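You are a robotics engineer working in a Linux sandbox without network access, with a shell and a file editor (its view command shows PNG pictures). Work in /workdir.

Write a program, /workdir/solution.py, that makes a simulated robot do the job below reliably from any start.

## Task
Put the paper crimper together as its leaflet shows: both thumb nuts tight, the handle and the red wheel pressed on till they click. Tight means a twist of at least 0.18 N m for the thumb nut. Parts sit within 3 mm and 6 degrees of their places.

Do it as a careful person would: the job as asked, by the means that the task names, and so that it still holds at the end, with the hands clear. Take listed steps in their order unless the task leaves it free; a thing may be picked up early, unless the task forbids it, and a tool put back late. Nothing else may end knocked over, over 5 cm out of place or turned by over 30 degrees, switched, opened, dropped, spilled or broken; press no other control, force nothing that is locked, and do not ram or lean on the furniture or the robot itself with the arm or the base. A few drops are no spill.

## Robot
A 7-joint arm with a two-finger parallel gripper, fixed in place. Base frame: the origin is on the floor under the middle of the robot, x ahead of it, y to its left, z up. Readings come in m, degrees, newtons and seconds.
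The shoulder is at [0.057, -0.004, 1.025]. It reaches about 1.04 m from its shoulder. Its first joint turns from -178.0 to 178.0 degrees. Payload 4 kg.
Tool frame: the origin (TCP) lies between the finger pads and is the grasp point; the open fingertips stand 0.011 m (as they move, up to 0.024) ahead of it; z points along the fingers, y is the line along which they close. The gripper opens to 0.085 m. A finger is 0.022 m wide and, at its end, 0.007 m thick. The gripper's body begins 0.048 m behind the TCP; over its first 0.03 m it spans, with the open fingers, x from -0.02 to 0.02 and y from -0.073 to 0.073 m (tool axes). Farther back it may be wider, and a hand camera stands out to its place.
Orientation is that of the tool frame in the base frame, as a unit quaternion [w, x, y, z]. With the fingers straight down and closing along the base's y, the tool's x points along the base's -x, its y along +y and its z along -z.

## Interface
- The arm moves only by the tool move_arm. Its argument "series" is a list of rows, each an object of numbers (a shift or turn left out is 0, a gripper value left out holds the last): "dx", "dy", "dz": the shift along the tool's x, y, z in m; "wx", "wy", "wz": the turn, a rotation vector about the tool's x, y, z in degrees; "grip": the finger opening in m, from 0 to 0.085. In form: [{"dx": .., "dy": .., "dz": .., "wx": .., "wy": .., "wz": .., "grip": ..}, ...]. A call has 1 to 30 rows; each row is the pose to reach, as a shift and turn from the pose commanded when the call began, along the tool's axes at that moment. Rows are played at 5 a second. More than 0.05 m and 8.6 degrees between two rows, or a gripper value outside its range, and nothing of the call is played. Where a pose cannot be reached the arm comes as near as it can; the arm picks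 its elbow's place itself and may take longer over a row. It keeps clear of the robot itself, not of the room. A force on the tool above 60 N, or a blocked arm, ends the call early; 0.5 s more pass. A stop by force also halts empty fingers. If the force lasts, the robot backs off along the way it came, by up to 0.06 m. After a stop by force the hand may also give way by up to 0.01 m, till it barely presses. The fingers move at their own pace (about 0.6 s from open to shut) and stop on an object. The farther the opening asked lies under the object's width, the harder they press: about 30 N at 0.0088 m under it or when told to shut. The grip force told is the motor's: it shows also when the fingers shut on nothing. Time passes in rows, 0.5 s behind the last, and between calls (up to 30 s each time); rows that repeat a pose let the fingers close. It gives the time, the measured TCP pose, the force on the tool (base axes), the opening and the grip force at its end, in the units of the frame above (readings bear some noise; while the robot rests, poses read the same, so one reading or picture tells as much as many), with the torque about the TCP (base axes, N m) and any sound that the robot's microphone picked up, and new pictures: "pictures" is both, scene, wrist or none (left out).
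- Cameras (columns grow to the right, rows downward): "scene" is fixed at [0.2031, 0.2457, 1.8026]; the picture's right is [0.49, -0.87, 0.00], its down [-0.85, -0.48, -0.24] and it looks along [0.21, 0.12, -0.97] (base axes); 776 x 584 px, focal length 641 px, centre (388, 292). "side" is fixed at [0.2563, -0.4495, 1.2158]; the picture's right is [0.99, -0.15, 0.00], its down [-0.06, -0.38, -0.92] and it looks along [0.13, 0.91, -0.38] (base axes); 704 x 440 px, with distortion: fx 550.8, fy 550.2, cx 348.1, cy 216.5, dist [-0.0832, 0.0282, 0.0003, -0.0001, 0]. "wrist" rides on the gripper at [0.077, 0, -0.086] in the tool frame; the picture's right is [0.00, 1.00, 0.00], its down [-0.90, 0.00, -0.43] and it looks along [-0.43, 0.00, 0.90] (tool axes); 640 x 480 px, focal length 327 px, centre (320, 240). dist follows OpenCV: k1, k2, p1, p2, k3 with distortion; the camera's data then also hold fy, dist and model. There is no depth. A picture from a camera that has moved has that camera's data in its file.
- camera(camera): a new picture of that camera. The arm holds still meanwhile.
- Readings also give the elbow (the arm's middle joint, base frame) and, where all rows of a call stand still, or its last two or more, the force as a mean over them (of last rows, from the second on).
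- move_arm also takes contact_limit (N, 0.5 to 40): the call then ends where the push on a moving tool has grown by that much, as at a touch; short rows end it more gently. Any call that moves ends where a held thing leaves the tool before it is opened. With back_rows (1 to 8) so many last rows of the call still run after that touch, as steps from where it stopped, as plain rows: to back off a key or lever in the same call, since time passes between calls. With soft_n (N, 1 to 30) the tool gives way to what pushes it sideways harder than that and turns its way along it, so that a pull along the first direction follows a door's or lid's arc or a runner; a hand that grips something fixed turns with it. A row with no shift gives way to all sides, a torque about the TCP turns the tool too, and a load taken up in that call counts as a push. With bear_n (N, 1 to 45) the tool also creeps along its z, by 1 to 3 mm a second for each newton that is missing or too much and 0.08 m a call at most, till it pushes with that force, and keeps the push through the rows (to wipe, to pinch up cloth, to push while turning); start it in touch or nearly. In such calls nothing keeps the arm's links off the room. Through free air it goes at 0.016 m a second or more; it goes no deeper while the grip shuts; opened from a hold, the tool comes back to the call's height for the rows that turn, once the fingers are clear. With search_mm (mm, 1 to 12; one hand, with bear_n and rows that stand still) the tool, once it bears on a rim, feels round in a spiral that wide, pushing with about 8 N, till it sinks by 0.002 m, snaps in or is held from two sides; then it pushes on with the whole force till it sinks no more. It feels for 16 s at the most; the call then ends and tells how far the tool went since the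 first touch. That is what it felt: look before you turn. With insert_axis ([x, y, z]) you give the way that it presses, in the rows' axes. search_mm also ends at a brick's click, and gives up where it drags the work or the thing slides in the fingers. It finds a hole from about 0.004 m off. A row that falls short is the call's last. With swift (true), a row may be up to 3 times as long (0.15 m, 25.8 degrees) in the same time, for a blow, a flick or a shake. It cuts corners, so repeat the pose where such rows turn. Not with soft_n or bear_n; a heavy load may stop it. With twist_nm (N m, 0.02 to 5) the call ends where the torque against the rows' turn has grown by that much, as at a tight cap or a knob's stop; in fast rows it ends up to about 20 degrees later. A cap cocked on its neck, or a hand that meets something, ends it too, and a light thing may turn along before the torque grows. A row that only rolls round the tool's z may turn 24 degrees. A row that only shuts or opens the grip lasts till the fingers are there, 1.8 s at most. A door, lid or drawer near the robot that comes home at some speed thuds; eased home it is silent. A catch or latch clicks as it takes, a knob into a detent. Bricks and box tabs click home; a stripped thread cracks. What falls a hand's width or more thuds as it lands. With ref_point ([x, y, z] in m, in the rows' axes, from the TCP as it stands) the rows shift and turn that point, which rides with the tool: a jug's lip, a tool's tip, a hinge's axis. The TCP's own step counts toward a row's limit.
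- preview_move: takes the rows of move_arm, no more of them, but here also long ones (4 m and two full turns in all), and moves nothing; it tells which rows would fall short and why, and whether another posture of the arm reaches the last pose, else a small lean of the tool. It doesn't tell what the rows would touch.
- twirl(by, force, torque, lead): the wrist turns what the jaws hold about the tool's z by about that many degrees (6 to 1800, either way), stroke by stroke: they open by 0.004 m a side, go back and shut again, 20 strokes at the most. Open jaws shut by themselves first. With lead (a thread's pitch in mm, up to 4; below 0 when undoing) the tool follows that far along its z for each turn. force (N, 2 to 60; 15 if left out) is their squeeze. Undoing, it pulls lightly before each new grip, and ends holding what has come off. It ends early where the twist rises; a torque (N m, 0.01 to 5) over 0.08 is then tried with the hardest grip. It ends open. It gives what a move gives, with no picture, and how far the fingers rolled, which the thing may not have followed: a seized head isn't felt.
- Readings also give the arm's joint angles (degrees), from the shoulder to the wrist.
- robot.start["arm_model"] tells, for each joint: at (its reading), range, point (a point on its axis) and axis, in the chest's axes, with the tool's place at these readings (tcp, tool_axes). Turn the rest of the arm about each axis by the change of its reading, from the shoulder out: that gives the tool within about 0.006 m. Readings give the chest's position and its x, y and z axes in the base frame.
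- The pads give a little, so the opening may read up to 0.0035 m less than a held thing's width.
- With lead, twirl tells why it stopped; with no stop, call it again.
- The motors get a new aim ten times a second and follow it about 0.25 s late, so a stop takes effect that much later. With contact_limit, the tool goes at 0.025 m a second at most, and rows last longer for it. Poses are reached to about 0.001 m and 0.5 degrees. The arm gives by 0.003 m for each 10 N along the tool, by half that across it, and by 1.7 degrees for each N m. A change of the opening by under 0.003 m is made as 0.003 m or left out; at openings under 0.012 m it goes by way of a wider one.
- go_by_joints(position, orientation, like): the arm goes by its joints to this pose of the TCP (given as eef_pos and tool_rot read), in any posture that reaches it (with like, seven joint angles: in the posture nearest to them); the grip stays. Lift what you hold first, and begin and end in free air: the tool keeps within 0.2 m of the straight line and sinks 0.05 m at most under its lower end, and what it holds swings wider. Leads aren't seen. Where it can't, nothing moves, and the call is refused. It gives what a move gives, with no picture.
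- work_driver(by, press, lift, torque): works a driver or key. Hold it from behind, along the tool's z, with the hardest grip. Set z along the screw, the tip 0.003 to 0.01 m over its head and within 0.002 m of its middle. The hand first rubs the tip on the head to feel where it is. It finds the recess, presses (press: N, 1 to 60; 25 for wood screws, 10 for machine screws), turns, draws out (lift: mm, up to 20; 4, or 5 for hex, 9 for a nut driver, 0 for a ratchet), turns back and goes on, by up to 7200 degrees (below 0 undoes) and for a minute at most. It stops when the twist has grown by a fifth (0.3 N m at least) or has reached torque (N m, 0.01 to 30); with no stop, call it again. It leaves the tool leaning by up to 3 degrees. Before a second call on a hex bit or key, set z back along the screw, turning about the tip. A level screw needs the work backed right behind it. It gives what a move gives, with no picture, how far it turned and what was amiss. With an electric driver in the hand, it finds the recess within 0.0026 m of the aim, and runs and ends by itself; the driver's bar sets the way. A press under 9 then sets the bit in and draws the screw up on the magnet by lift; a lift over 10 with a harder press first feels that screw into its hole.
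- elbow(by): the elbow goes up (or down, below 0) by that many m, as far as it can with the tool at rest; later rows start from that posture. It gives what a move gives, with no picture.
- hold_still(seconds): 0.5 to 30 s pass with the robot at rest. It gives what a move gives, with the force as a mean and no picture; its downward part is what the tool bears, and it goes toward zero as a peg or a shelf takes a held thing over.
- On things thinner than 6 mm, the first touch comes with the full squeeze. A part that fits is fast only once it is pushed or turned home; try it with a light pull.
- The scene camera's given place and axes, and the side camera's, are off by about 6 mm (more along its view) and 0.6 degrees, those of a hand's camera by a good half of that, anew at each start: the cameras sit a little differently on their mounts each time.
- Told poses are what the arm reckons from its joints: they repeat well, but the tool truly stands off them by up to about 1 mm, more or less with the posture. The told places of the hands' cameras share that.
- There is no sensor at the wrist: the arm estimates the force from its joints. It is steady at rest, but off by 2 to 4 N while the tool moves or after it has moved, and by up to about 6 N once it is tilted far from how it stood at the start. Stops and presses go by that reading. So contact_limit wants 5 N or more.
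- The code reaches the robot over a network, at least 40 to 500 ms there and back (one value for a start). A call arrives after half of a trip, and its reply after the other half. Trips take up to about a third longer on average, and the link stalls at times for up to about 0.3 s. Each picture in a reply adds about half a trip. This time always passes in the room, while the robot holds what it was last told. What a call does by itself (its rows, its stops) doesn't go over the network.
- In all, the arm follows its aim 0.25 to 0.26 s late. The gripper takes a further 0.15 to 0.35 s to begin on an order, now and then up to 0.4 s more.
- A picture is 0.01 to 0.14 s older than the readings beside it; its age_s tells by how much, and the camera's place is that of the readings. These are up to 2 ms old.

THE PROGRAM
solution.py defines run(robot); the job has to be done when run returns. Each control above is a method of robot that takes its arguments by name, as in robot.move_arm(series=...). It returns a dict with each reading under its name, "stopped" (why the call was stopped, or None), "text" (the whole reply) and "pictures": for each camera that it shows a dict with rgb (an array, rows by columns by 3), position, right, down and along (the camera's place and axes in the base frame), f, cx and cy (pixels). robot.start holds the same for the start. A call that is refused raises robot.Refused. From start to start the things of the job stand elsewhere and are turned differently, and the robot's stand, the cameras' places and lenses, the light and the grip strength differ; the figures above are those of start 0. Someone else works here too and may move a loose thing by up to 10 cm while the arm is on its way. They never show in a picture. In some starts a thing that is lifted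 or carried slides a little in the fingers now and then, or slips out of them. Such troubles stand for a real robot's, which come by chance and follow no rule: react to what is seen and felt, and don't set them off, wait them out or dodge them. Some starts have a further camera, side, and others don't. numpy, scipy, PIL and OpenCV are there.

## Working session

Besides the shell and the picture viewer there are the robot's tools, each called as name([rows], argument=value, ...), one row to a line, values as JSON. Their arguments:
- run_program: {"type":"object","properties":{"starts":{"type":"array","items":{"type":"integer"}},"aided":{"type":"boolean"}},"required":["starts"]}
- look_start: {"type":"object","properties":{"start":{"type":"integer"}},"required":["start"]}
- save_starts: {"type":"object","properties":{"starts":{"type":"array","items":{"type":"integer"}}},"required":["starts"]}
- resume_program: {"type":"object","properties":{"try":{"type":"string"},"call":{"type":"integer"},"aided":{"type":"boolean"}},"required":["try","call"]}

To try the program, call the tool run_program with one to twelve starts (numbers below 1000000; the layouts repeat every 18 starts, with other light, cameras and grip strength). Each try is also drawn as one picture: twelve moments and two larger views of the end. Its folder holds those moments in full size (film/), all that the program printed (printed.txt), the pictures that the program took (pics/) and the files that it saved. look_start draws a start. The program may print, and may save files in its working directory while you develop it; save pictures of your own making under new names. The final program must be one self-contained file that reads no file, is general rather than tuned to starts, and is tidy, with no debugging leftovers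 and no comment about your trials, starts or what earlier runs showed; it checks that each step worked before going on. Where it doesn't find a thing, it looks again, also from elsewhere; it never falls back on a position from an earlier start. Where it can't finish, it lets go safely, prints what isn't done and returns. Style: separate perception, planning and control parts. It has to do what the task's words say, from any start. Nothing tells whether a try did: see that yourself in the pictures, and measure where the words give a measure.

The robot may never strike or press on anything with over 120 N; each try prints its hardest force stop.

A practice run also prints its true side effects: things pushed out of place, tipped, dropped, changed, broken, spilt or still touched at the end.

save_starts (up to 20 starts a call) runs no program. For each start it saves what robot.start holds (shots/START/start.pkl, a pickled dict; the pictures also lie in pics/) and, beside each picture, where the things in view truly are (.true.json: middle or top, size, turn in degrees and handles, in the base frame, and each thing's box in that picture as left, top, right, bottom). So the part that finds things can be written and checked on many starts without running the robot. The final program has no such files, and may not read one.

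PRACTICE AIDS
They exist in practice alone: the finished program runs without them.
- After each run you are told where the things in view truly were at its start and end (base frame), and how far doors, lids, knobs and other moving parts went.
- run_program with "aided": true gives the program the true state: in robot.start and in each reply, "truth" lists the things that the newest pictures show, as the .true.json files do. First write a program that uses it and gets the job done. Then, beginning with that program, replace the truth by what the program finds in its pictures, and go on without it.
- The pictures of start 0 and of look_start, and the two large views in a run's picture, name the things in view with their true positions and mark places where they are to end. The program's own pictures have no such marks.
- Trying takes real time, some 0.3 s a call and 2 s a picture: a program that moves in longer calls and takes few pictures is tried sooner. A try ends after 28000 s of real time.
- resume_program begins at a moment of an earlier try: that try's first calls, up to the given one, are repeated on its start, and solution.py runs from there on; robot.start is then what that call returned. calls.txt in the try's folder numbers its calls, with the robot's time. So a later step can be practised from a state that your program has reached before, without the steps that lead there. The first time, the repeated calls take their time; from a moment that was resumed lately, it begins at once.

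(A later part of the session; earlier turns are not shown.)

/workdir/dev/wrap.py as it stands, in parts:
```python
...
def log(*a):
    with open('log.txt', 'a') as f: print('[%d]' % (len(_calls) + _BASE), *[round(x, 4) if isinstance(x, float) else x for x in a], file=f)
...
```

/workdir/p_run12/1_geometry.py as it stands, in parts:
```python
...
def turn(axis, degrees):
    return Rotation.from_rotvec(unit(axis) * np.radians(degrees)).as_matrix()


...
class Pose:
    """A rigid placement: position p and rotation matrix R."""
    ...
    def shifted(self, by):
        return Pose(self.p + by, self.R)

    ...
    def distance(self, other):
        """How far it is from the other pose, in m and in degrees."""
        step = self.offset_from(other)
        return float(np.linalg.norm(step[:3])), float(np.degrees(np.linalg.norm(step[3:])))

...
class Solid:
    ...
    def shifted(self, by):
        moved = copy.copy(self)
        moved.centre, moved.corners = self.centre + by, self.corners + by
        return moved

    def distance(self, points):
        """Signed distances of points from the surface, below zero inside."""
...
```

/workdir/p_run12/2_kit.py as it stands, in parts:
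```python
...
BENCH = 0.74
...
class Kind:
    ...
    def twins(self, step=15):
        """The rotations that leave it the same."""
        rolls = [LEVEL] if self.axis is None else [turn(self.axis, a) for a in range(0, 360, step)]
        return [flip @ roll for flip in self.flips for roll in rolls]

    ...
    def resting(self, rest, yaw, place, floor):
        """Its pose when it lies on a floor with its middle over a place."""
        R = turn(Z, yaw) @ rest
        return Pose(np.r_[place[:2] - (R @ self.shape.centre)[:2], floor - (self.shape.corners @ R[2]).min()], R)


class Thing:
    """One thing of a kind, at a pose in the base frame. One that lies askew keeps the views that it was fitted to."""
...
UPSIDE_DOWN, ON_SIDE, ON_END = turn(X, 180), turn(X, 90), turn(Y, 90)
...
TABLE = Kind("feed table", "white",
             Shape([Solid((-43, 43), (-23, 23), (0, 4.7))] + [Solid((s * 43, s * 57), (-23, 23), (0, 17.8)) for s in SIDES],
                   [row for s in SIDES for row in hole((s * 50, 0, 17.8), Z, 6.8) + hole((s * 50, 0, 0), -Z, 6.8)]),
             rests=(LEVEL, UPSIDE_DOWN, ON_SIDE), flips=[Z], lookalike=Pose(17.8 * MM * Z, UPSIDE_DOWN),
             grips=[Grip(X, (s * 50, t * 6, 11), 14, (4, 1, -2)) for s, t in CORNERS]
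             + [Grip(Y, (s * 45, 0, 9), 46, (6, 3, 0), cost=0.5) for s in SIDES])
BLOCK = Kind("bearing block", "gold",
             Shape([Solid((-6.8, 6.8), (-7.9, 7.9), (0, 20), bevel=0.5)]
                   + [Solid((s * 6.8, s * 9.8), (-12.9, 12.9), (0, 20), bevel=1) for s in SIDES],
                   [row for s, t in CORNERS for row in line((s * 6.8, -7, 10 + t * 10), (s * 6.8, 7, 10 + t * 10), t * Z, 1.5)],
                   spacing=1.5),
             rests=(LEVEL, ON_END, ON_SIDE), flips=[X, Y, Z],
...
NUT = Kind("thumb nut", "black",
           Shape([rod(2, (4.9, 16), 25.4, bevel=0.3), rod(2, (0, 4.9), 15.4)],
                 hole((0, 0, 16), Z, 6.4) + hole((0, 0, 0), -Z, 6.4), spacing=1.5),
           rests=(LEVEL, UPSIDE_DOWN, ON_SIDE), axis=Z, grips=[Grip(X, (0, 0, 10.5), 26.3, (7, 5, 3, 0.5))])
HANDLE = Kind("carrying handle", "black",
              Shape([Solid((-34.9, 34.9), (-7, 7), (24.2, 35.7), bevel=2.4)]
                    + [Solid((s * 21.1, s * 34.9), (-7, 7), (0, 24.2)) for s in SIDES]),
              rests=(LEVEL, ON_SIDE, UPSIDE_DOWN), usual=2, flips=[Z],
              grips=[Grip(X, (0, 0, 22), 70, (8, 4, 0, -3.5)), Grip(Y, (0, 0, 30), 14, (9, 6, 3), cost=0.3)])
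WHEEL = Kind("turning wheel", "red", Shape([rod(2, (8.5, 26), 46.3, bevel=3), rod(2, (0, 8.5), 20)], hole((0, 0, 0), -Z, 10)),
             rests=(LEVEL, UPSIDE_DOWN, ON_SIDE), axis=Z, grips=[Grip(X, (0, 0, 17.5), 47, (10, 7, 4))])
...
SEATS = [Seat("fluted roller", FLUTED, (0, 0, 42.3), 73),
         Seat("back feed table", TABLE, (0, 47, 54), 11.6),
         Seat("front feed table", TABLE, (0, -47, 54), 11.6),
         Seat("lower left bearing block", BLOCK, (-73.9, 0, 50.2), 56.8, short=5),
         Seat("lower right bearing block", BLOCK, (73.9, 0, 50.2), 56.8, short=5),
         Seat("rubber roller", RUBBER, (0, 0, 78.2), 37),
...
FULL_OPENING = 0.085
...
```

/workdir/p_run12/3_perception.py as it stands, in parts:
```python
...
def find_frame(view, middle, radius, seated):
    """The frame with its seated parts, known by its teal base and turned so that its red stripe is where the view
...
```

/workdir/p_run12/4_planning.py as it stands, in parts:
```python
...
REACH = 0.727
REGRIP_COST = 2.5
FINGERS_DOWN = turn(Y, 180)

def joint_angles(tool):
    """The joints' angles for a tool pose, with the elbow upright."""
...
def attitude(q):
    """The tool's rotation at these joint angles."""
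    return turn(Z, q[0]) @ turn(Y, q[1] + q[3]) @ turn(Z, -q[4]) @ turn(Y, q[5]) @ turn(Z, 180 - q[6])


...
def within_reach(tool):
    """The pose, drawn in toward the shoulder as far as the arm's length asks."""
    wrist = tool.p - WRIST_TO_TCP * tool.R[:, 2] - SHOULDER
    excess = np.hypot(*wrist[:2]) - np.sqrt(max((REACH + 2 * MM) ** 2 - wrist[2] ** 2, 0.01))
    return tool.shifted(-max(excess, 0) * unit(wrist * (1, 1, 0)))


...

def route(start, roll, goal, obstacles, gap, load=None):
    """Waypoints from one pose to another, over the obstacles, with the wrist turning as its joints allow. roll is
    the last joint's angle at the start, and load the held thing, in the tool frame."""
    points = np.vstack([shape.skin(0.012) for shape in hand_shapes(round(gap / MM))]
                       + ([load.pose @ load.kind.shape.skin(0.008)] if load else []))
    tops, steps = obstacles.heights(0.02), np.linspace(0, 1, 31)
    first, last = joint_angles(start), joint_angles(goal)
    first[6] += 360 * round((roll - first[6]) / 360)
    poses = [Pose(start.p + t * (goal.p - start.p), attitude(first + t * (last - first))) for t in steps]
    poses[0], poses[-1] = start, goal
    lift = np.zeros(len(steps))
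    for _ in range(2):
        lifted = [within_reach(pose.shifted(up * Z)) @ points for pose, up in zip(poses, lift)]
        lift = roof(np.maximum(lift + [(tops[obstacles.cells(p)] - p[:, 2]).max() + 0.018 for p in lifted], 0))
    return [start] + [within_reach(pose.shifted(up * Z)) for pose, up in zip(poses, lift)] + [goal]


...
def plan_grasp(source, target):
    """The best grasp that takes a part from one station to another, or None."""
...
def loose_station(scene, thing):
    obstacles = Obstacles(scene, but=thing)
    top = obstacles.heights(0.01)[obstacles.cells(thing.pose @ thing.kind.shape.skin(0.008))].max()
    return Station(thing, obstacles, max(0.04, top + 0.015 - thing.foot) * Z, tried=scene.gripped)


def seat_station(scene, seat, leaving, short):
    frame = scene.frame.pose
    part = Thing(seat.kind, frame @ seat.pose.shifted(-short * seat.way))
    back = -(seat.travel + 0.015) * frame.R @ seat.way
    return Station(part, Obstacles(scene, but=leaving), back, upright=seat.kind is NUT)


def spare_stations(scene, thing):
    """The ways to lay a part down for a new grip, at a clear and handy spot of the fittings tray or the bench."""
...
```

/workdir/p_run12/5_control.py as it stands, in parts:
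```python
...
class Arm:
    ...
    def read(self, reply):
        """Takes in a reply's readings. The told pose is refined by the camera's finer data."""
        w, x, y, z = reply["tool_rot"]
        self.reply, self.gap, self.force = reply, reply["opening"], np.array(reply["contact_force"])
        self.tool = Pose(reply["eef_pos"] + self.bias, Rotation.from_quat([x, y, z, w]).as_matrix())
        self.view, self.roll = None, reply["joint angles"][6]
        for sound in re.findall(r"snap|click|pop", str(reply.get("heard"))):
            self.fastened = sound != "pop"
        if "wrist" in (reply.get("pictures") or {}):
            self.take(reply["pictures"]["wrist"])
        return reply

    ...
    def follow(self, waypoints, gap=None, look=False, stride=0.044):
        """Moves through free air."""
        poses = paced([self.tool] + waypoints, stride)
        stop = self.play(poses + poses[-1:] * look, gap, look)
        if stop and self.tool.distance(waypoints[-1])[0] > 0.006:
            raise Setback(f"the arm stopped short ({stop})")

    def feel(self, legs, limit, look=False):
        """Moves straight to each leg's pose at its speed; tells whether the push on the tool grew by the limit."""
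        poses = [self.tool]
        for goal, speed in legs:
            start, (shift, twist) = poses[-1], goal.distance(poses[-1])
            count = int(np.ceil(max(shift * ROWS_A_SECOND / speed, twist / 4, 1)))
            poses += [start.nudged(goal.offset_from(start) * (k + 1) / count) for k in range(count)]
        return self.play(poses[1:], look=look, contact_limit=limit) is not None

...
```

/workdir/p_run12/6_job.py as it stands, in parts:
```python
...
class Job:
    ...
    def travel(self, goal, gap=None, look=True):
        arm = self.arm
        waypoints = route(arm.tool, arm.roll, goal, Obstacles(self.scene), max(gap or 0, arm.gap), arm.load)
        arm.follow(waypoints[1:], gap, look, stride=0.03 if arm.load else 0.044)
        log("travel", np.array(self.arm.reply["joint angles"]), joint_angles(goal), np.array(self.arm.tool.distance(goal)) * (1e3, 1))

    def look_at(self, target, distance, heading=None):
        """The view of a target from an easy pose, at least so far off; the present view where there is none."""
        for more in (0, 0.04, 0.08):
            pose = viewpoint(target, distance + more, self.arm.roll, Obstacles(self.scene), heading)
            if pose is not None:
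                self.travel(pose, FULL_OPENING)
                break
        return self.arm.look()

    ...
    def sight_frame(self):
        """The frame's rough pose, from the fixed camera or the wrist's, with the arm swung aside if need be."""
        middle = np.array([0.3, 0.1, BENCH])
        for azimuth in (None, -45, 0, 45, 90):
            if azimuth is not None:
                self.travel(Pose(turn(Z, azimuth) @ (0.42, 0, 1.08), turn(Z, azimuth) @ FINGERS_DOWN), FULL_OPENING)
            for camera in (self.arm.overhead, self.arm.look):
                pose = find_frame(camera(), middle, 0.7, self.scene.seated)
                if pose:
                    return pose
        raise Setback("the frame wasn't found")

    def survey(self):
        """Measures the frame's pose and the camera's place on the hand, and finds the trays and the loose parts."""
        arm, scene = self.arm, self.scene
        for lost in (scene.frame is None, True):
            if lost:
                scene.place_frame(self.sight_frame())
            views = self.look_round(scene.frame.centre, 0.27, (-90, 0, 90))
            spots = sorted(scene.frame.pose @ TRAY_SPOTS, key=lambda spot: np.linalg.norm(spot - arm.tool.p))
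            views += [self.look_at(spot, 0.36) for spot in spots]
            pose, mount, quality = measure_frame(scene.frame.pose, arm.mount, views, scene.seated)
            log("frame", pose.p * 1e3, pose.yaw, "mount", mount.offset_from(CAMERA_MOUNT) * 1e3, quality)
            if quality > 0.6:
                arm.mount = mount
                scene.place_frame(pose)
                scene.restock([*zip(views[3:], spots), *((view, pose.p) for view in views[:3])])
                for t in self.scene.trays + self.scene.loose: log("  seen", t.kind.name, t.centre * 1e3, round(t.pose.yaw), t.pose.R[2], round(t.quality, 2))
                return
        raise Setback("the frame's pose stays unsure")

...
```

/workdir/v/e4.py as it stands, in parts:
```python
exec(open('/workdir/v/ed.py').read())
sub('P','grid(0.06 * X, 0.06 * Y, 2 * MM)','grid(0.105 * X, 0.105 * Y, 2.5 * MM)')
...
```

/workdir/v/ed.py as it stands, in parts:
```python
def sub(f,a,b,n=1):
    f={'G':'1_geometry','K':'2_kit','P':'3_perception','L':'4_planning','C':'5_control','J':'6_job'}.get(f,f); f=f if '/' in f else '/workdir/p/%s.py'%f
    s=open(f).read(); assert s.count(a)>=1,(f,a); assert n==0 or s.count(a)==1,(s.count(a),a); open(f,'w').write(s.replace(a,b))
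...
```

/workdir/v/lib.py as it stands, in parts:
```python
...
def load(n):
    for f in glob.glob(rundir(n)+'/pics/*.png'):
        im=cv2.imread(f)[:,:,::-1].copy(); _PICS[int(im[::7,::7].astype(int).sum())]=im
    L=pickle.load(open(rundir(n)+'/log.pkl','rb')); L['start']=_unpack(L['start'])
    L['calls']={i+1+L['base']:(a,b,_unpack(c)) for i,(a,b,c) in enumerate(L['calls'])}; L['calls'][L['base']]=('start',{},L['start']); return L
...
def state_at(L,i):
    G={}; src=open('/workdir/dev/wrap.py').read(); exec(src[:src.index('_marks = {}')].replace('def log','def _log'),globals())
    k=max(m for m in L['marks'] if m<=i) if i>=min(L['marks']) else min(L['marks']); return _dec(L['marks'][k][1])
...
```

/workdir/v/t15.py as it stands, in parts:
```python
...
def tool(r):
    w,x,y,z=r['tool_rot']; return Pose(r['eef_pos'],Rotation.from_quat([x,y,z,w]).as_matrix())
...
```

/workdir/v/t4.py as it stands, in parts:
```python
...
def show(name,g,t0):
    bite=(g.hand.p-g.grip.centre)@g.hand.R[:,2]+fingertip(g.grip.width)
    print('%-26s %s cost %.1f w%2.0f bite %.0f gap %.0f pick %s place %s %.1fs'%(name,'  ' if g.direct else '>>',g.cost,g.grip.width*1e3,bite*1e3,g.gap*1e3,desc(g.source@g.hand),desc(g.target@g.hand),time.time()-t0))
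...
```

```bash
cd /workdir; cat > v/t25.py <<'E'
exec(open('/workdir/v/t4.py').read().split("if __name__")[0])
L=load('12_224')
d,a=state_at(L,43); sc=d['scene']
th=Thing(TABLE,TABLE.resting(UPSIDE_DOWN,122.3,np.array([.288,.4465,0]),BENCH)); sc.loose=[t for t in sc.loose if t.kind not in (TABLE,HANDLE,NUT,WHEEL,BLOCK)]+[th]
seat=SEATS[2]
src=loose_station(sc,th); goal=seat_station(sc,seat,th,0); stops=spare_stations(sc,th)
t=time.time()
print(stops[0].twins[0].p)
for s in stops[4:8]:
    for e in stops[:4]+stops[8:]:
        g=plan_grasp(s,e)
        if g: show('%d>%d %s'%(s.twins[0].yaw,e.twins[0].yaw,e.twins[0].R[2].round()),g,t)
E
python3 v/t25.py
```

```text
[0.5  0.24 0.74]
```

```bash
cd /workdir
python3 - <<'E'
import pickle,glob,numpy as np
for f in sorted(glob.glob('runs/01[0-2]*/log.pkl')):
    L=pickle.load(open(f,'rb'))
    J=np.array([c[2]['joint angles'] for c in L['calls'] if not isinstance(c[2],str) and 'joint angles' in c[2]])
    if len(J)<3: continue
    n=sum('out of reach' in c[2]['text'] for c in L['calls'] if not isinstance(c[2],str))
    print(f[5:17],'j1',J[:,0].min(),J[:,0].max(),'j2',J[:,1].min(),J[:,1].max(),'j3',J[:,2].min(),J[:,2].max(),'j6',J[:,5].min(),J[:,5].max(),'j7',abs(J[:,6]).max(),'oor',n)
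E
```

```text
010_start1/l j1 -13.9 108.2 j2 13.1 85.7 j3 -49.4 84.4 j6 29.4 97.6 j7 165.8 oor 0
010_start11/ j1 -29.2 90.8 j2 35.7 83.6 j3 -53.7 33.3 j6 31.7 94.5 j7 121.7 oor 0
010_start12/ j1 -29.1 89.5 j2 28.5 82.9 j3 -46.0 50.6 j6 29.8 94.8 j7 118.0 oor 0
010_start13/ j1 2.8 92.2 j2 19.9 83.9 j3 -44.0 67.9 j6 35.4 94.8 j7 166.0 oor 0
010_start14/ j1 -15.6 78.9 j2 33.8 87.0 j3 -49.3 32.8 j6 28.6 92.0 j7 119.5 oor 0
010_start15/ j1 -3.5 87.3 j2 20.9 80.6 j3 -49.7 37.3 j6 25.0 102.9 j7 165.8 oor 0
010_start16/ j1 -28.9 87.6 j2 18.1 79.7 j3 -64.7 35.5 j6 18.6 108.1 j7 169.4 oor 0
010_start17/ j1 -5.2 77.3 j2 21.5 85.2 j3 -43.5 45.6 j6 26.9 106.9 j7 153.4 oor 0
010_start3/l j1 -83.3 46.3 j2 16.5 81.2 j3 -53.8 53.3 j6 12.5 95.1 j7 154.3 oor 0
010_start6/l j1 -17.8 104.8 j2 22.4 78.1 j3 -47.3 51.0 j6 22.9 103.4 j7 164.2 oor 0
010_start7/l j1 -6.7 105.7 j2 33.8 86.1 j3 -45.4 55.6 j6 31.8 94.5 j7 121.5 oor 0
010_start8/l j1 -10.2 107.2 j2 23.3 89.9 j3 -70.7 47.0 j6 28.2 93.0 j7 163.1 oor 0
011_start199 j1 -14.1 86.5 j2 32.0 85.9 j3 -49.1 49.5 j6 28.3 95.1 j7 166.6 oor 0
011_start200 j1 -12.5 70.7 j2 37.7 83.3 j3 -57.6 37.5 j6 33.6 103.0 j7 164.8 oor 0
011_start201 j1 -83.5 45.7 j2 16.8 82.8 j3 -38.0 57.0 j6 13.1 95.5 j7 152.4 oor 0
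011_start202 j1 -33.9 90.3 j2 37.1 83.2 j3 -55.1 49.9 j6 30.7 96.6 j7 114.8 oor 0
011_start203 j1 -50.4 58.2 j2 17.4 71.7 j3 -38.7 60.7 j6 13.0 97.8 j7 157.3 oor 0
011_start207 j1 -35.9 86.8 j2 39.0 84.0 j3 -56.9 59.9 j6 34.7 95.3 j7 126.0 oor 0
011_start208 j1 -13.6 83.6 j2 30.5 84.4 j3 -46.5 43.1 j6 26.9 92.9 j7 166.7 oor 0
011_start209 j1 -28.7 70.2 j2 38.3 83.2 j3 -52.8 15.5 j6 31.6 94.4 j7 114.9 oor 0
011_start210 j1 -3.7 61.7 j2 34.5 72.3 j3 -51.7 16.1 j6 34.8 98.2 j7 120.5 oor 0
011_start211 j1 -11.4 99.2 j2 31.1 84.5 j3 -46.8 63.0 j6 33.7 100.1 j7 166.9 oor 0
011_start214 j1 -2.9 100.6 j2 22.6 79.7 j3 -49.9 64.7 j6 21.5 94.7 j7 160.6 oor 0
011_start216 j1 -21.8 73.6 j2 29.7 84.1 j3 -49.8 30.3 j6 28.2 89.2 j7 135.8 oor 0
012_start210 j1 -23.4 72.9 j2 33.7 86.4 j3 -52.6 48.0 j6 34.4 98.3 j7 120.7 oor 0
012_start222 j1 -19.5 87.9 j2 13.7 79.8 j3 -59.2 32.0 j6 22.2 103.3 j7 165.3 oor 0
012_start223 j1 -6.4 72.2 j2 33.7 86.7 j3 -59.3 17.7 j6 24.1 94.3 j7 121.4 oor 0
012_start224 j1 4.8 66.1 j2 20.6 72.4 j3 -92.5 -12.0 j6 34.5 104.5 j7 164.6 oor 0
012_start228 j1 -22.4 87.9 j2 33.8 87.2 j3 -42.6 48.3 j6 34.9 97.6 j7 117.9 oor 0
012_start229 j1 3.0 79.9 j2 28.2 83.4 j3 -43.8 33.5 j6 27.8 96.4 j7 166.9 oor 0
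012_start230 j1 -6.9 78.7 j2 34.1 87.6 j3 -48.0 32.9 j6 28.2 95.4 j7 161.3 oor 0
012_start231 j1 174.7 175.7 j2 -38.4 -29.5 j3 86.3 96.5 j6 80.9 101.3 j7 47.8 oor 16
012_start233 j1 -5.2 78.4 j2 18.7 85.6 j3 -43.9 41.2 j6 26.6 107.2 j7 164.9 oor 0
012_start235 j1 -13.3 79.4 j2 31.6 86.2 j3 -55.1 32.9 j6 30.4 97.4 j7 167.4 oor 0
012_start237 j1 -85.1 46.2 j2 16.7 82.6 j3 -62.1 55.4 j6 12.1 94.6 j7 155.8 oor 0
012_start239 j1 149.0 175.7 j2 -58.9 -25.0 j3 79.7 133.7 j6 69.1 99.1 j7 114.1 oor 16
```

```bash
cd /workdir; cat v/ed.py; cat dev/build.py; ls dev; cat > /tmp/e.py <<'E'
exec(open('/workdir/v/ed.py').read())
sub('L','''def route(start, roll''','''def lookout(azimuth, roll):
    """A pose high over the bench, with the wrist camera looking outward and the last joint on the side of roll."""
    joints = np.array([azimuth, 0, 0, 90, 0, 90, np.copysign(140, roll)])
    return Pose(turn(Z, azimuth) @ (0.42, 0, LOOKOUT_HEIGHT), attitude(joints))


def route(start, roll''')
sub('L','REGRIP_COST = 2.5\n','LOOKOUT_HEIGHT = 1.1\nREGRIP_COST = 2.5\n')
sub('C','''        self.view, self.roll = None, reply["joint angles"][6]
''','''        self.view, self.swivel, self.roll = None, reply["joint angles"][2], reply["joint angles"][6]
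''')
sub('C','''    def feel(self''','''    def change_posture(self, goal, joints):
        """Goes to a pose by the joints, in the posture nearest to the given angles."""
        x, y, z, w = Rotation.from_matrix(goal.R).as_quat().tolist()
        self.read(self.robot.go_by_joints(position=goal.p.tolist(), orientation=[w, x, y, z], like=joints.tolist()))
        log("posture", self.reply["joint angles"], joints, self.tool.distance(goal))

    def feel(self''')
sub('J','''    def look_at(self''','''    def raise_elbow(self):
        """Brings an elbow that stands far to one side upright, as the planning takes it to be."""
        arm = self.arm
        if abs(arm.swivel) > 60:
            arm.follow([within_reach(arm.tool.shifted(max(LOOKOUT_HEIGHT - arm.tool.p[2], 0.01) * Z))])
            goal = lookout(joint_angles(arm.tool)[0], arm.roll)
            arm.change_posture(goal, joint_angles(goal))

    def look_at(self''')
sub('J','''Pose(turn(Z, azimuth) @ (0.42, 0, 1.08), turn(Z, azimuth) @ FINGERS_DOWN), FULL''','''lookout(azimuth, self.arm.roll), FULL''')
sub('J','''        arm, scene = self.arm, self.scene
        for lost in''','''        arm, scene = self.arm, self.scene
        self.raise_elbow()
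        for lost in''')
E
python3 /tmp/e.py
cat > dev/e_posture.py <<'E'
def _ENTRY(job):
    job.raise_elbow()
    for az in (-45, 0, 45, 90):
        job.travel(lookout(az, job.arm.roll), FULL_OPENING)
        for camera in (job.arm.overhead, job.arm.look):
            pose = find_frame(camera(), np.array([0.3, 0.1, BENCH]), 0.7, [])
            log('found', az, camera.__name__, pose and (pose.p * 1e3, pose.yaw))
    job.survey()
E
python3 dev/build.py dev/e_posture.py
```

```text
def sub(f,a,b,n=1):
    f={'G':'1_geometry','K':'2_kit','P':'3_perception','L':'4_planning','C':'5_control','J':'6_job'}.get(f,f); f=f if '/' in f else '/workdir/p/%s.py'%f
    s=open(f).read(); assert s.count(a)>=1,(f,a); assert n==0 or s.count(a)==1,(s.count(a),a); open(f,'w').write(s.replace(a,b))
def between(f,a,b,new):
    f={'G':'1_geometry','K':'2_kit','P':'3_perception','L':'4_planning','C':'5_control','J':'6_job'}[f]; f='/workdir/p/%s.py'%f
    s=open(f).read(); i=s.index(a); j=s.index(b,i) if b else len(s); open(f,'w').write(s[:i]+new+s[j:])
"build.py [try call] [entry-file]: development build of solution.py"
import sys,glob,pickle
a=sys.argv[1:]; state=None; base=0; entry='_ENTRY = lambda job: job.work()\n'
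if a and a[-1].endswith('.py'): entry=open(a.pop()).read()
if a:
    d=glob.glob('/workdir/runs/%03d_start%s'%(int(a[0].split('_')[0]),(a[0].split('_')+['*'])[1]))[0]; L=pickle.load(open(d+'/log.pkl','rb')); base=int(a[1])
    k=max(m for m in L['marks'] if m<=base); print('resume',d,base,L['marks'][k][0],k); state=L['marks'][k][1]
src=''.join(open(f).read() for f in sorted(glob.glob('/workdir/p/[1-9]*.py')))
open('/workdir/solution.py','w').write(src+open('/workdir/dev/wrap.py').read()+f'_STATE = {state!r}\n_BASE = {base}\n'+entry)
build.py
wrap.py
```

run_program(starts=[231,239,405,223,210,403], aided=true)

```text
start 231: the program ran to its end; ended at 72 s after 17 calls; force stops 0; side effects: none; picture: runs/014_start231/film.png
truly, at the start (base frame, m): fluted roller middle [0.103, 0.655, 0.762], turned -133.0 degrees; rubber roller middle [0.144, 0.712, 0.762], turned -126.0 degrees; bridge plate middle [0.052, 0.577, 0.76], turned 119.0 degrees; feed table middle [0.534, 0.317, 0.753], turned -45.0 degrees; bearing block middle [0.384, 0.253, 0.754], turned 1.0 degrees; bearing block middle [0.357, 0.314, 0.75], turned 28.0 degrees; feed table middle [0.479, 0.262, 0.753], turned -45.0 degrees; bearing block middle [0.437, 0.201, 0.754], turned -45.0 degrees; bearing block middle [0.397, 0.161, 0.754], turned -45.0 degrees; thumb nut middle [0.448, 0.12, 0.752], turned -45.0 degrees; thumb nut middle [0.495, 0.073, 0.752], turned -45.0 degrees; carrying handle middle [0.526, 0.141, 0.762], turned -45.0 degrees; turning wheel middle [0.562, 0.177, 0.757], turned 25.0 degrees; fittings tray middle [0.504, 0.205, 0.746], turned -45.0 degrees
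truly, at the end (base frame, m): fluted roller middle [0.103, 0.655, 0.762], turned -133.0 degrees; rubber roller middle [0.144, 0.712, 0.762], turned -126.0 degrees; bridge plate middle [0.052, 0.577, 0.76], turned 119.0 degrees; feed table middle [0.534, 0.317, 0.753], turned -45.0 degrees; bearing block middle [0.384, 0.253, 0.754], turned 1.0 degrees; bearing block middle [0.357, 0.314, 0.75], turned 28.0 degrees; feed table middle [0.479, 0.262, 0.753], turned -45.0 degrees; bearing block middle [0.437, 0.201, 0.754], turned -45.0 degrees; bearing block middle [0.397, 0.161, 0.754], turned -45.0 degrees; thumb nut middle [0.448, 0.12, 0.752], turned -45.0 degrees; thumb nut middle [0.495, 0.073, 0.752], turned -45.0 degrees; carrying handle middle [0.526, 0.141, 0.762], turned -45.0 degrees; turning wheel middle [0.562, 0.177, 0.757], turned 25.0 degrees; fittings tray middle [0.504, 0.205, 0.746], turned -45.0 degrees; crimper frame middle [0.304, 0.46, 0.804], turned -45.0 degrees

start 239: the program ran to its end; ended at 68 s after 17 calls; force stops 0; side effects: none; picture: runs/014_start239/film.png
truly, at the start (base frame, m): fluted roller middle [0.482, 0.353, 0.762], turned -165.0 degrees; rubber roller middle [0.553, 0.358, 0.762], turned -159.0 degrees; bridge plate middle [0.399, 0.376, 0.76], turned -77.0 degrees; feed table middle [0.548, -0.133, 0.753], turned -88.0 degrees; bearing block middle [0.34, -0.011, 0.75], turned -69.0 degrees; bearing block middle [0.412, -0.129, 0.754], turned -115.0 degrees; feed table middle [0.47, -0.135, 0.753], turned -88.0 degrees; bearing block middle [0.414, -0.188, 0.754], turned -77.0 degrees; bearing block middle [0.327, -0.173, 0.754], turned 89.0 degrees; thumb nut middle [0.35, -0.217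, 0.752], turned -88.0 degrees; thumb nut middle [0.34, -0.272, 0.752], turned -170.0 degrees; carrying handle middle [0.421, -0.255, 0.762], turned -88.0 degrees; turning wheel middle [0.475, -0.266, 0.757], turned -54.0 degrees; crimper frame middle [0.49, 0.11, 0.804], turned -90.0 degrees; fittings tray middle [0.449, -0.194, 0.746], turned -88.0 degrees; crimper leaflet middle [0.737, 0.107, 0.873], turned -92.0 degrees
truly, at the end (base frame, m): fluted roller middle [0.482, 0.353, 0.762], turned -165.0 degrees; rubber roller middle [0.553, 0.358, 0.762], turned -159.0 degrees; bridge plate middle [0.399, 0.376, 0.76], turned -77.0 degrees; feed table middle [0.548, -0.133, 0.753], turned -88.0 degrees; bearing block middle [0.34, -0.011, 0.75], turned -69.0 degrees; bearing block middle [0.412, -0.129, 0.754], turned -115.0 degrees; feed table middle [0.47, -0.135, 0.753], turned -88.0 degrees; bearing block middle [0.414, -0.188, 0.754], turned -77.0 degrees; bearing block middle [0.327, -0.173, 0.754], turned 89.0 degrees; thumb nut middle [0.35, -0.217, 0.752], turned -88.0 degrees; thumb nut middle [0.34, -0.272, 0.752], turned -170.0 degrees; carrying handle middle [0.421, -0.255, 0.762], turned -88.0 degrees; turning wheel middle [0.475, -0.266, 0.757], turned -54.0 degrees; fittings tray middle [0.449, -0.194, 0.746], turned -88.0 degrees; crimper frame middle [0.49, 0.11, 0.804], turned -90.0 degrees; crimper leaflet middle [0.737, 0.107, 0.873], turned -92.0 degrees

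start 405: the program ran to its end; ended at 68 s after 17 calls; force stops 0; side effects: none; picture: runs/014_start405/film.png
truly, at the start (base frame, m): fluted roller middle [0.261, 0.682, 0.762], turned -107.0 degrees; rubber roller middle [0.286, 0.748, 0.762], turned -100.0 degrees; bridge plate middle [0.215, 0.598, 0.76], turned -29.0 degrees; feed table middle [0.694, 0.366, 0.753], turned -45.0 degrees; bearing block middle [0.476, 0.312, 0.75], turned -22.0 degrees; bearing block middle [0.518, 0.25, 0.754], turned -45.0 degrees; feed table middle [0.639, 0.311, 0.753], turned -45.0 degrees; bearing block middle [0.629, 0.241, 0.754], turned 63.0 degrees; bearing block middle [0.557, 0.211, 0.754], turned -45.0 degrees; thumb nut middle [0.608, 0.17, 0.752], turned -45.0 degrees; thumb nut middle [0.665, 0.097, 0.752], turned 124.0 degrees; carrying handle middle [0.683, 0.165, 0.751], turned -17.0 degrees; turning wheel middle [0.728, 0.214, 0.757], turned -39.0 degrees
truly, at the end (base frame, m): fluted roller middle [0.261, 0.682, 0.762], turned -107.0 degrees; rubber roller middle [0.286, 0.748, 0.762], turned -100.0 degrees; bridge plate middle [0.215, 0.598, 0.76], turned -29.0 degrees; feed table middle [0.694, 0.366, 0.753], turned -45.0 degrees; bearing block middle [0.476, 0.312, 0.75], turned -22.0 degrees; bearing block middle [0.518, 0.25, 0.754], turned -45.0 degrees; feed table middle [0.639, 0.311, 0.753], turned -45.0 degrees; bearing block middle [0.629, 0.241, 0.754], turned 63.0 degrees; bearing block middle [0.557, 0.211, 0.754], turned -45.0 degrees; thumb nut middle [0.608, 0.17, 0.752], turned -45.0 degrees; thumb nut middle [0.665, 0.097, 0.752], turned 124.0 degrees; carrying handle middle [0.683, 0.165, 0.751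], turned -17.0 degrees; turning wheel middle [0.728, 0.214, 0.757], turned -39.0 degrees; fittings tray middle [0.665, 0.255, 0.746], turned -45.0 degrees; crimper frame middle [0.481, 0.495, 0.804], turned -45.0 degrees

start 223: the program ran to its end; ended at 70 s after 17 calls; force stops 0; side effects: none; picture: runs/014_start223/film.png
truly, at the start (base frame, m): fluted roller middle [0.142, 0.716, 0.762], turned -118.0 degrees; rubber roller middle [0.179, 0.776, 0.762], turned -111.0 degrees; bridge plate middle [0.081, 0.643, 0.76], turned -40.0 degrees; feed table middle [0.591, 0.398, 0.753], turned -48.0 degrees; bearing block middle [0.466, 0.292, 0.754], turned 136.0 degrees; bearing block middle [0.353, 0.39, 0.75], turned 27.0 degrees; feed table middle [0.534, 0.346, 0.753], turned -48.0 degrees; bearing block middle [0.514, 0.27, 0.754], turned 41.0 degrees; bearing block middle [0.384, 0.292, 0.754], turned 141.0 degrees; thumb nut middle [0.482, 0.179, 0.752], turned -164.0 degrees; thumb nut middle [0.54, 0.157, 0.752], turned -48.0 degrees; carrying handle middle [0.597, 0.206, 0.751], turned -59.0 degrees; turning wheel middle [0.651, 0.273, 0.757], turned -48.0 degrees; fittings tray middle [0.556, 0.288, 0.746], turned -48.0 degrees
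truly, at the end (base frame, m): fluted roller middle [0.142, 0.716, 0.762], turned -118.0 degrees; rubber roller middle [0.179, 0.776, 0.762], turned -111.0 degrees; bridge plate middle [0.081, 0.643, 0.76], turned -40.0 degrees; feed table middle [0.591, 0.398, 0.753], turned -48.0 degrees; bearing block middle [0.466, 0.292, 0.754], turned 136.0 degrees; bearing block middle [0.353, 0.39, 0.75], turned 27.0 degrees; feed table middle [0.534, 0.346, 0.753], turned -48.0 degrees; bearing block middle [0.514, 0.27, 0.754], turned 41.0 degrees; bearing block middle [0.384, 0.292, 0.754], turned 141.0 degrees; thumb nut middle [0.482, 0.179, 0.752], turned -164.0 degrees; thumb nut middle [0.54, 0.157, 0.752], turned -48.0 degrees; carrying handle middle [0.597, 0.206, 0.751], turned -59.0 degrees; turning wheel middle [0.651, 0.273, 0.757], turned -48.0 degrees; fittings tray middle [0.556, 0.288, 0.746], turned -48.0 degrees; crimper frame middle [0.375, 0.53, 0.804], turned -45.0 degrees; crimper leaflet middle [0.505, 0.726, 0.873], turned -46.0 degrees

start 210: the program ran to its end; ended at 71 s after 17 calls; force stops 0; side effects: none; picture: runs/014_start210/film.png
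truly, at the start (base frame, m): fluted roller middle [0.311, 0.648, 0.762], turned -166.0 degrees; rubber roller middle [0.355, 0.703, 0.762], turned -159.0 degrees; bridge plate middle [0.275, 0.525, 0.76], turned -61.0 degrees; feed table middle [0.731, 0.333, 0.753], turned -44.0 degrees; bearing block middle [0.476, 0.302, 0.75], turned 172.0 degrees; bearing block middle [0.558, 0.212, 0.754], turned -44.0 degrees; feed table middle [0.677, 0.276, 0.753], turned -44.0 degrees; bearing block middle [0.637, 0.215, 0.754], turned -44.0 degrees; bearing block middle [0.598, 0.174, 0.754], turned -44.0 degrees; thumb nut middle [0.656, 0.119, 0.752], turned -114.0 degrees; thumb nut middle [0.732, 0.071, 0.752], turned -33.0 degrees; carrying handle middle [0.767, 0.175, 0.751], turned -43.0 degrees; turning wheel middle [0.719, 0.148, 0.757], turned 19.0 degrees; fittings tray middle [0.704, 0.22, 0.746], turned -44.0 degrees
truly, at the end (base frame, m): fluted roller middle [0.311, 0.648, 0.762], turned -166.0 degrees; rubber roller middle [0.355, 0.703, 0.762], turned -159.0 degrees; bridge plate middle [0.275, 0.525, 0.76], turned -61.0 degrees; feed table middle [0.731, 0.333, 0.753], turned -44.0 degrees; bearing block middle [0.476, 0.302, 0.75], turned 172.0 degrees; bearing block middle [0.558, 0.212, 0.754], turned -44.0 degrees; feed table middle [0.677, 0.276, 0.753], turned -44.0 degrees; bearing block middle [0.637, 0.215, 0.754], turned -44.0 degrees; bearing block middle [0.598, 0.174, 0.754], turned -44.0 degrees; thumb nut middle [0.656, 0.119, 0.752], turned -114.0 degrees; thumb nut middle [0.732, 0.071, 0.752], turned -33.0 degrees; carrying handle middle [0.767, 0.175, 0.751], turned -43.0 degrees; turning wheel middle [0.719, 0.148, 0.757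], turned 19.0 degrees; fittings tray middle [0.704, 0.22, 0.746], turned -44.0 degrees; crimper frame middle [0.516, 0.46, 0.804], turned -45.0 degrees; crimper leaflet middle [0.687, 0.654, 0.873], turned -48.0 degrees

start 403: the program ran to its end; ended at 67 s after 17 calls; force stops 0; side effects: none; picture: runs/014_start403/film.png
truly, at the start (base frame, m): fluted roller middle [0.142, 0.716, 0.762], turned -118.0 degrees; rubber roller middle [0.179, 0.776, 0.762], turned -111.0 degrees; bridge plate middle [0.081, 0.643, 0.76], turned -40.0 degrees; feed table middle [0.591, 0.398, 0.753], turned -48.0 degrees; bearing block middle [0.466, 0.292, 0.754], turned 136.0 degrees; bearing block middle [0.353, 0.39, 0.75], turned 27.0 degrees; feed table middle [0.534, 0.346, 0.753], turned -48.0 degrees; bearing block middle [0.514, 0.27, 0.754], turned 41.0 degrees; bearing block middle [0.384, 0.292, 0.754], turned 141.0 degrees; thumb nut middle [0.482, 0.179, 0.752], turned -164.0 degrees; thumb nut middle [0.54, 0.157, 0.752], turned -48.0 degrees; carrying handle middle [0.597, 0.206, 0.751], turned -59.0 degrees; turning wheel middle [0.651, 0.273, 0.757], turned -48.0 degrees; fittings tray middle [0.556, 0.288, 0.746], turned -48.0 degrees
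truly, at the end (base frame, m): fluted roller middle [0.142, 0.716, 0.762], turned -118.0 degrees; rubber roller middle [0.179, 0.776, 0.762], turned -111.0 degrees; bridge plate middle [0.081, 0.643, 0.76], turned -40.0 degrees; feed table middle [0.591, 0.398, 0.753], turned -48.0 degrees; bearing block middle [0.466, 0.292, 0.754], turned 136.0 degrees; bearing block middle [0.353, 0.39, 0.75], turned 27.0 degrees; feed table middle [0.534, 0.346, 0.753], turned -48.0 degrees; bearing block middle [0.514, 0.27, 0.754], turned 41.0 degrees; bearing block middle [0.384, 0.292, 0.754], turned 141.0 degrees; thumb nut middle [0.482, 0.179, 0.752], turned -164.0 degrees; thumb nut middle [0.54, 0.157, 0.752], turned -48.0 degrees; carrying handle middle [0.597, 0.206, 0.751], turned -59.0 degrees; turning wheel middle [0.651, 0.273, 0.757], turned -48.0 degrees; fittings tray middle [0.556, 0.288, 0.746], turned -48.0 degrees; crimper frame middle [0.375, 0.53, 0.804], turned -45.0 degrees; crimper leaflet middle [0.505, 0.726, 0.873], turned -46.0 degrees
```

```bash
cd /workdir; for s in 231 239 405 223 210 403; do echo == $s; cat runs/014_start$s/printed.txt; grep -E "posture|found|REFUSED|frame|STOP|!" runs/014_start$s/log.txt | sed 's/  */ /g; s/array//' | cut -c1-190; done
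```

```text
== 231
[2] posture [-8.5, 6.7, -0.3, 89.3, 0.1, 84.2, 141.4] [ -8.2 6.54 0. 89.59 -0. 83.87 141.17] (0.0039720568583280986, 0.1579174339217687)
[4] found -45 overhead (([301.14, 460.77, 737.88]), -44.82098008997826)
[4] found -45 look None
[6] found 0 overhead (([301.1 , 460.57, 737.87]), -44.84589144691997)
[6] found 0 look None
[8] found 45 overhead None
[8] found 45 look (([302.26, 458.03, 737.6 ]), -44.93453822247595)
[10] found 90 overhead (([301.18, 460.97, 737.86]), -44.770446445696216)
[10] found 90 look (([294.7 , 462.33, 737.8 ]), -48.3085728275051)
[17] frame [303.84 460.43 738.54] -44.9193 mount [ 1.18 1.19 -9.41 2.97 -4.08 2.04] 0.8869
== 239
[2] posture [0.8, 6.5, 0.2, 89.7, 0.0, 83.9, 139.9] [ 0.9 6.47 0. 89.67 0. 83.86 139.87] (0.0010579855535568445, 0.3068088359359508)
[4] found -45 overhead (([484.96, 125.73, 737.79]), -89.98887138598876)
[4] found -45 look None
[6] found 0 overhead None
[6] found 0 look (([490.7 , 105.57, 738.13]), -89.73048537727003)
[8] found 45 overhead (([484.93, 125.92, 737.79]), -89.98421336821254)
[8] found 45 look (([497.56, 104.18, 737.97]), -90.21781827266727)
[10] found 90 overhead (([484.92, 125.74, 737.79]), -90.0191978122025)
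[10] found 90 look None
[17] frame [489.55 111.67 739.09] -89.8417 mount [ 5.08 2.61 5.97 -7.24 -0.79 -0.85] 0.8409
== 405
[2] posture [-7.2, 6.4, 0.0, 89.8, 0.1, 83.7, 141.2] [ -6.96 6.52 0. 89.61 -0. 83.87 140.99] (0.0008147012479318226, 0.14302066265898988)
[4] found -45 overhead (([473.43, 490.8 , 737.83]), -44.56405327163413)
[4] found -45 look None
[6] found 0 overhead (([473.42, 490.8 , 737.83]), -44.60366399333052)
[6] found 0 look None
[8] found 45 overhead (([473.37, 490.81, 737.84]), -44.63387360715032)
[8] found 45 look (([478.98, 493.18, 738. ]), -44.70502161444531)
[10] found 90 overhead (([473.45, 490.81, 737.83]), -44.56172464326882)
[10] found 90 look None
[17] frame [479.86 496.14 740.08] -44.8666 mount [ -0.49 -0.62 4.72 -12.06 -3.64 1.5 ] 0.8833
== 223
[2] posture [4.7, 6.6, -0.4, 89.5, 0.2, 83.9, 139.3] [ 5.1 6.5 0. 89.64 0. 83.87 139.27] (0.0007995169235918188, 0.16231573498113008)
[4] found -45 overhead (([367.68, 532.22, 737.72]), -45.059525959485924)
[4] found -45 look None
[6] found 0 overhead (([367.7 , 532.23, 737.73]), -45.054264679910446)
[6] found 0 look None
[8] found 45 overhead (([367.72, 532.25, 737.73]), -45.05160491825566)
[8] found 45 look (([373.09, 533.45, 738.03]), -45.00627181783863)
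[10] found 90 overhead (([367.67, 532.28, 737.73]), -45.110196384921416)
[10] found 90 look None
[17] frame [375.1 529.86 739.79] -45.0599 mount [-1.3 -1.97 0.68 2.17 -2. 1.94] 0.8505
== 210
[2] posture [1.9, 6.5, -3.0, 89.5, 0.3, 84.0, 139.2] [ 4.81 6.49 0. 89.64 0. 83.86 139.31] (0.0008196336976299403, 0.12715531545726474)
[4] found -45 overhead (([525.36, 465.14, 737.92]), -45.601813145606414)
[4] found -45 look None
[6] found 0 overhead (([525.39, 465.1 , 737.92]), -45.613696165985864)
[6] found 0 look None
[8] found 45 overhead (([525.7 , 465.29, 737.91]), -45.575863745075324)
[8] found 45 look (([515.15, 459.67, 737.95]), -45.0495842223486)
[10] found 90 overhead (([525.43, 465.15, 737.91]), -45.614496580391716)
[10] found 90 look (([517.21, 458.23, 737.85]), -44.9460218897329)
[17] frame [515.92 460.8 739.77] -44.9024 mount [-0.65 1.43 1.14 0.61 -3.04 -1.45] 0.8514
== 403
[2] posture [12.4, 6.9, -2.2, 89.2, 0.3, 84.1, 137.7] [ 14.49 6.69 0. 89.41 0. 83.9 137.95] (0.001307522622725907, 0.15276987324221766)
[4] found -45 overhead (([374.32, 524.17, 737.91]), -44.96907327053796)
[4] found -45 look None
[6] found 0 overhead (([374.28, 524.14, 737.91]), -44.992313026158385)
[6] found 0 look None
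[8] found 45 overhead (([374.23, 524.13, 737.9 ]), -44.97021467917455)
[8] found 45 look (([374.32, 537.1 , 738.08]), -45.057912897077884)
[10] found 90 overhead (([374.7 , 524.36, 737.9 ]), -45.12841789980274)
[10] found 90 look None
[17] frame [375.53 531.28 740.21] -44.9969 mount [ 0.52 -3.42 -1.13 4.7 -3.65 0.34] 0.8316
```

```bash
cd /workdir; cat p/1_geometry.py | sed -n 1,110p
```

```text
"""Assembles the paper crimper as its leaflet shows.

The program has six parts: geometry, the kit (the parts' forms and places), perception (finding things in pictures
and fitting their edges), planning (grasps and paths), control (the arm's moves) and the job that ties them together.
Lengths are in m and angles in degrees, but for the parts' drawings, which are in mm.
"""
import copy
import itertools
import re
from functools import lru_cache, partial

import cv2
import numpy as np
from scipy import ndimage
from scipy.linalg import block_diag
from scipy.spatial.transform import Rotation

# ======================================================================================================================
# Geometry
# ======================================================================================================================

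MM = 1e-3
X, Y, Z = np.eye(3)


def unit(v):
    v = np.asarray(v, float)
    return v / np.maximum(np.linalg.norm(v, axis=-1, keepdims=True), 1e-12)


def turn(axis, degrees):
    return Rotation.from_rotvec(unit(axis) * np.radians(degrees)).as_matrix()


def angle_between(a, b):
    return float(np.degrees(np.arccos(np.clip(unit(a) @ unit(b), -1, 1))))


def angle_about(axis, a, b):
    return float(np.degrees(np.arctan2(np.cross(a, b) @ axis, a @ b)))


def swing(a, b):
    """The least rotation that lays direction a onto direction b."""
    axis = np.cross(a, b)
    return turn(axis if np.linalg.norm(axis) > 1e-9 else np.cross(a, (1, 2, 3.3)), angle_between(a, b))


def ramp(value, low, high):
    return np.clip((value - low) / (high - low), 0, 1)


class Pose:
    """A rigid placement: position p and rotation matrix R."""

    def __init__(self, p=(0, 0, 0), R=None):
        self.p = np.array(p, float)
        self.R = np.eye(3) if R is None else np.array(R, float)

    def __matmul__(self, other):
        if isinstance(other, Pose):
            return Pose(self.p + self.R @ other.p, self.R @ other.R)
        return np.asarray(other, float) @ self.R.T + self.p

    def inv(self):
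        return Pose(-self.R.T @ self.p, self.R.T)

    def shifted(self, by):
        return Pose(self.p + by, self.R)

    def nudged(self, step):
        """Shifted by step[:3] and turned about its own origin by the rotation vector step[3:]."""
        return Pose(self.p + step[:3], Rotation.from_rotvec(step[3:]).as_matrix() @ self.R)

    def offset_from(self, other):
        """The step that nudges the other pose onto this one."""
        return np.r_[self.p - other.p, Rotation.from_matrix(self.R @ other.R.T).as_rotvec()]

    def distance(self, other):
        """How far it is from the other pose, in m and in degrees."""
        step = self.offset_from(other)
        return float(np.linalg.norm(step[:3])), float(np.degrees(np.linalg.norm(step[3:])))

    @property
    def yaw(self):
        return float(np.degrees(np.arctan2(self.R[1, 0], self.R[0, 0])))


def spread(half, spacing):
    count = max(1, int(2 * half / spacing + 0.1))
    return (np.arange(count) + 0.5) / count * 2 * half - half


def ring(a, b, count):
    """Outward directions and tangents round a circle in the plane of a and b."""
    return [(a * np.cos(t) + b * np.sin(t), b * np.cos(t) - a * np.sin(t))
            for t in (np.arange(count) + 0.5) * 2 * np.pi / count]


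class Solid:
    """A box, or with an axis a cylinder, that lies along its part's axes. It is drawn in mm."""

    def __init__(self, x, y, z, axis=None, bevel=0.0, drawn=True):
        span = np.sort(np.array([x, y, z], float), axis=1) * MM
        self.centre, self.half = span.mean(1), (span[:, 1] - span[:, 0]) / 2
        self.axis, self.bevel, self.drawn = axis, bevel * MM, drawn
        self.across = None if axis is None else [(axis + 1) % 3, (axis + 2) % 3]
        if axis is None:
            corners = np.array(list(itertools.product((-1, 1), repeat=3)))
        else:
```

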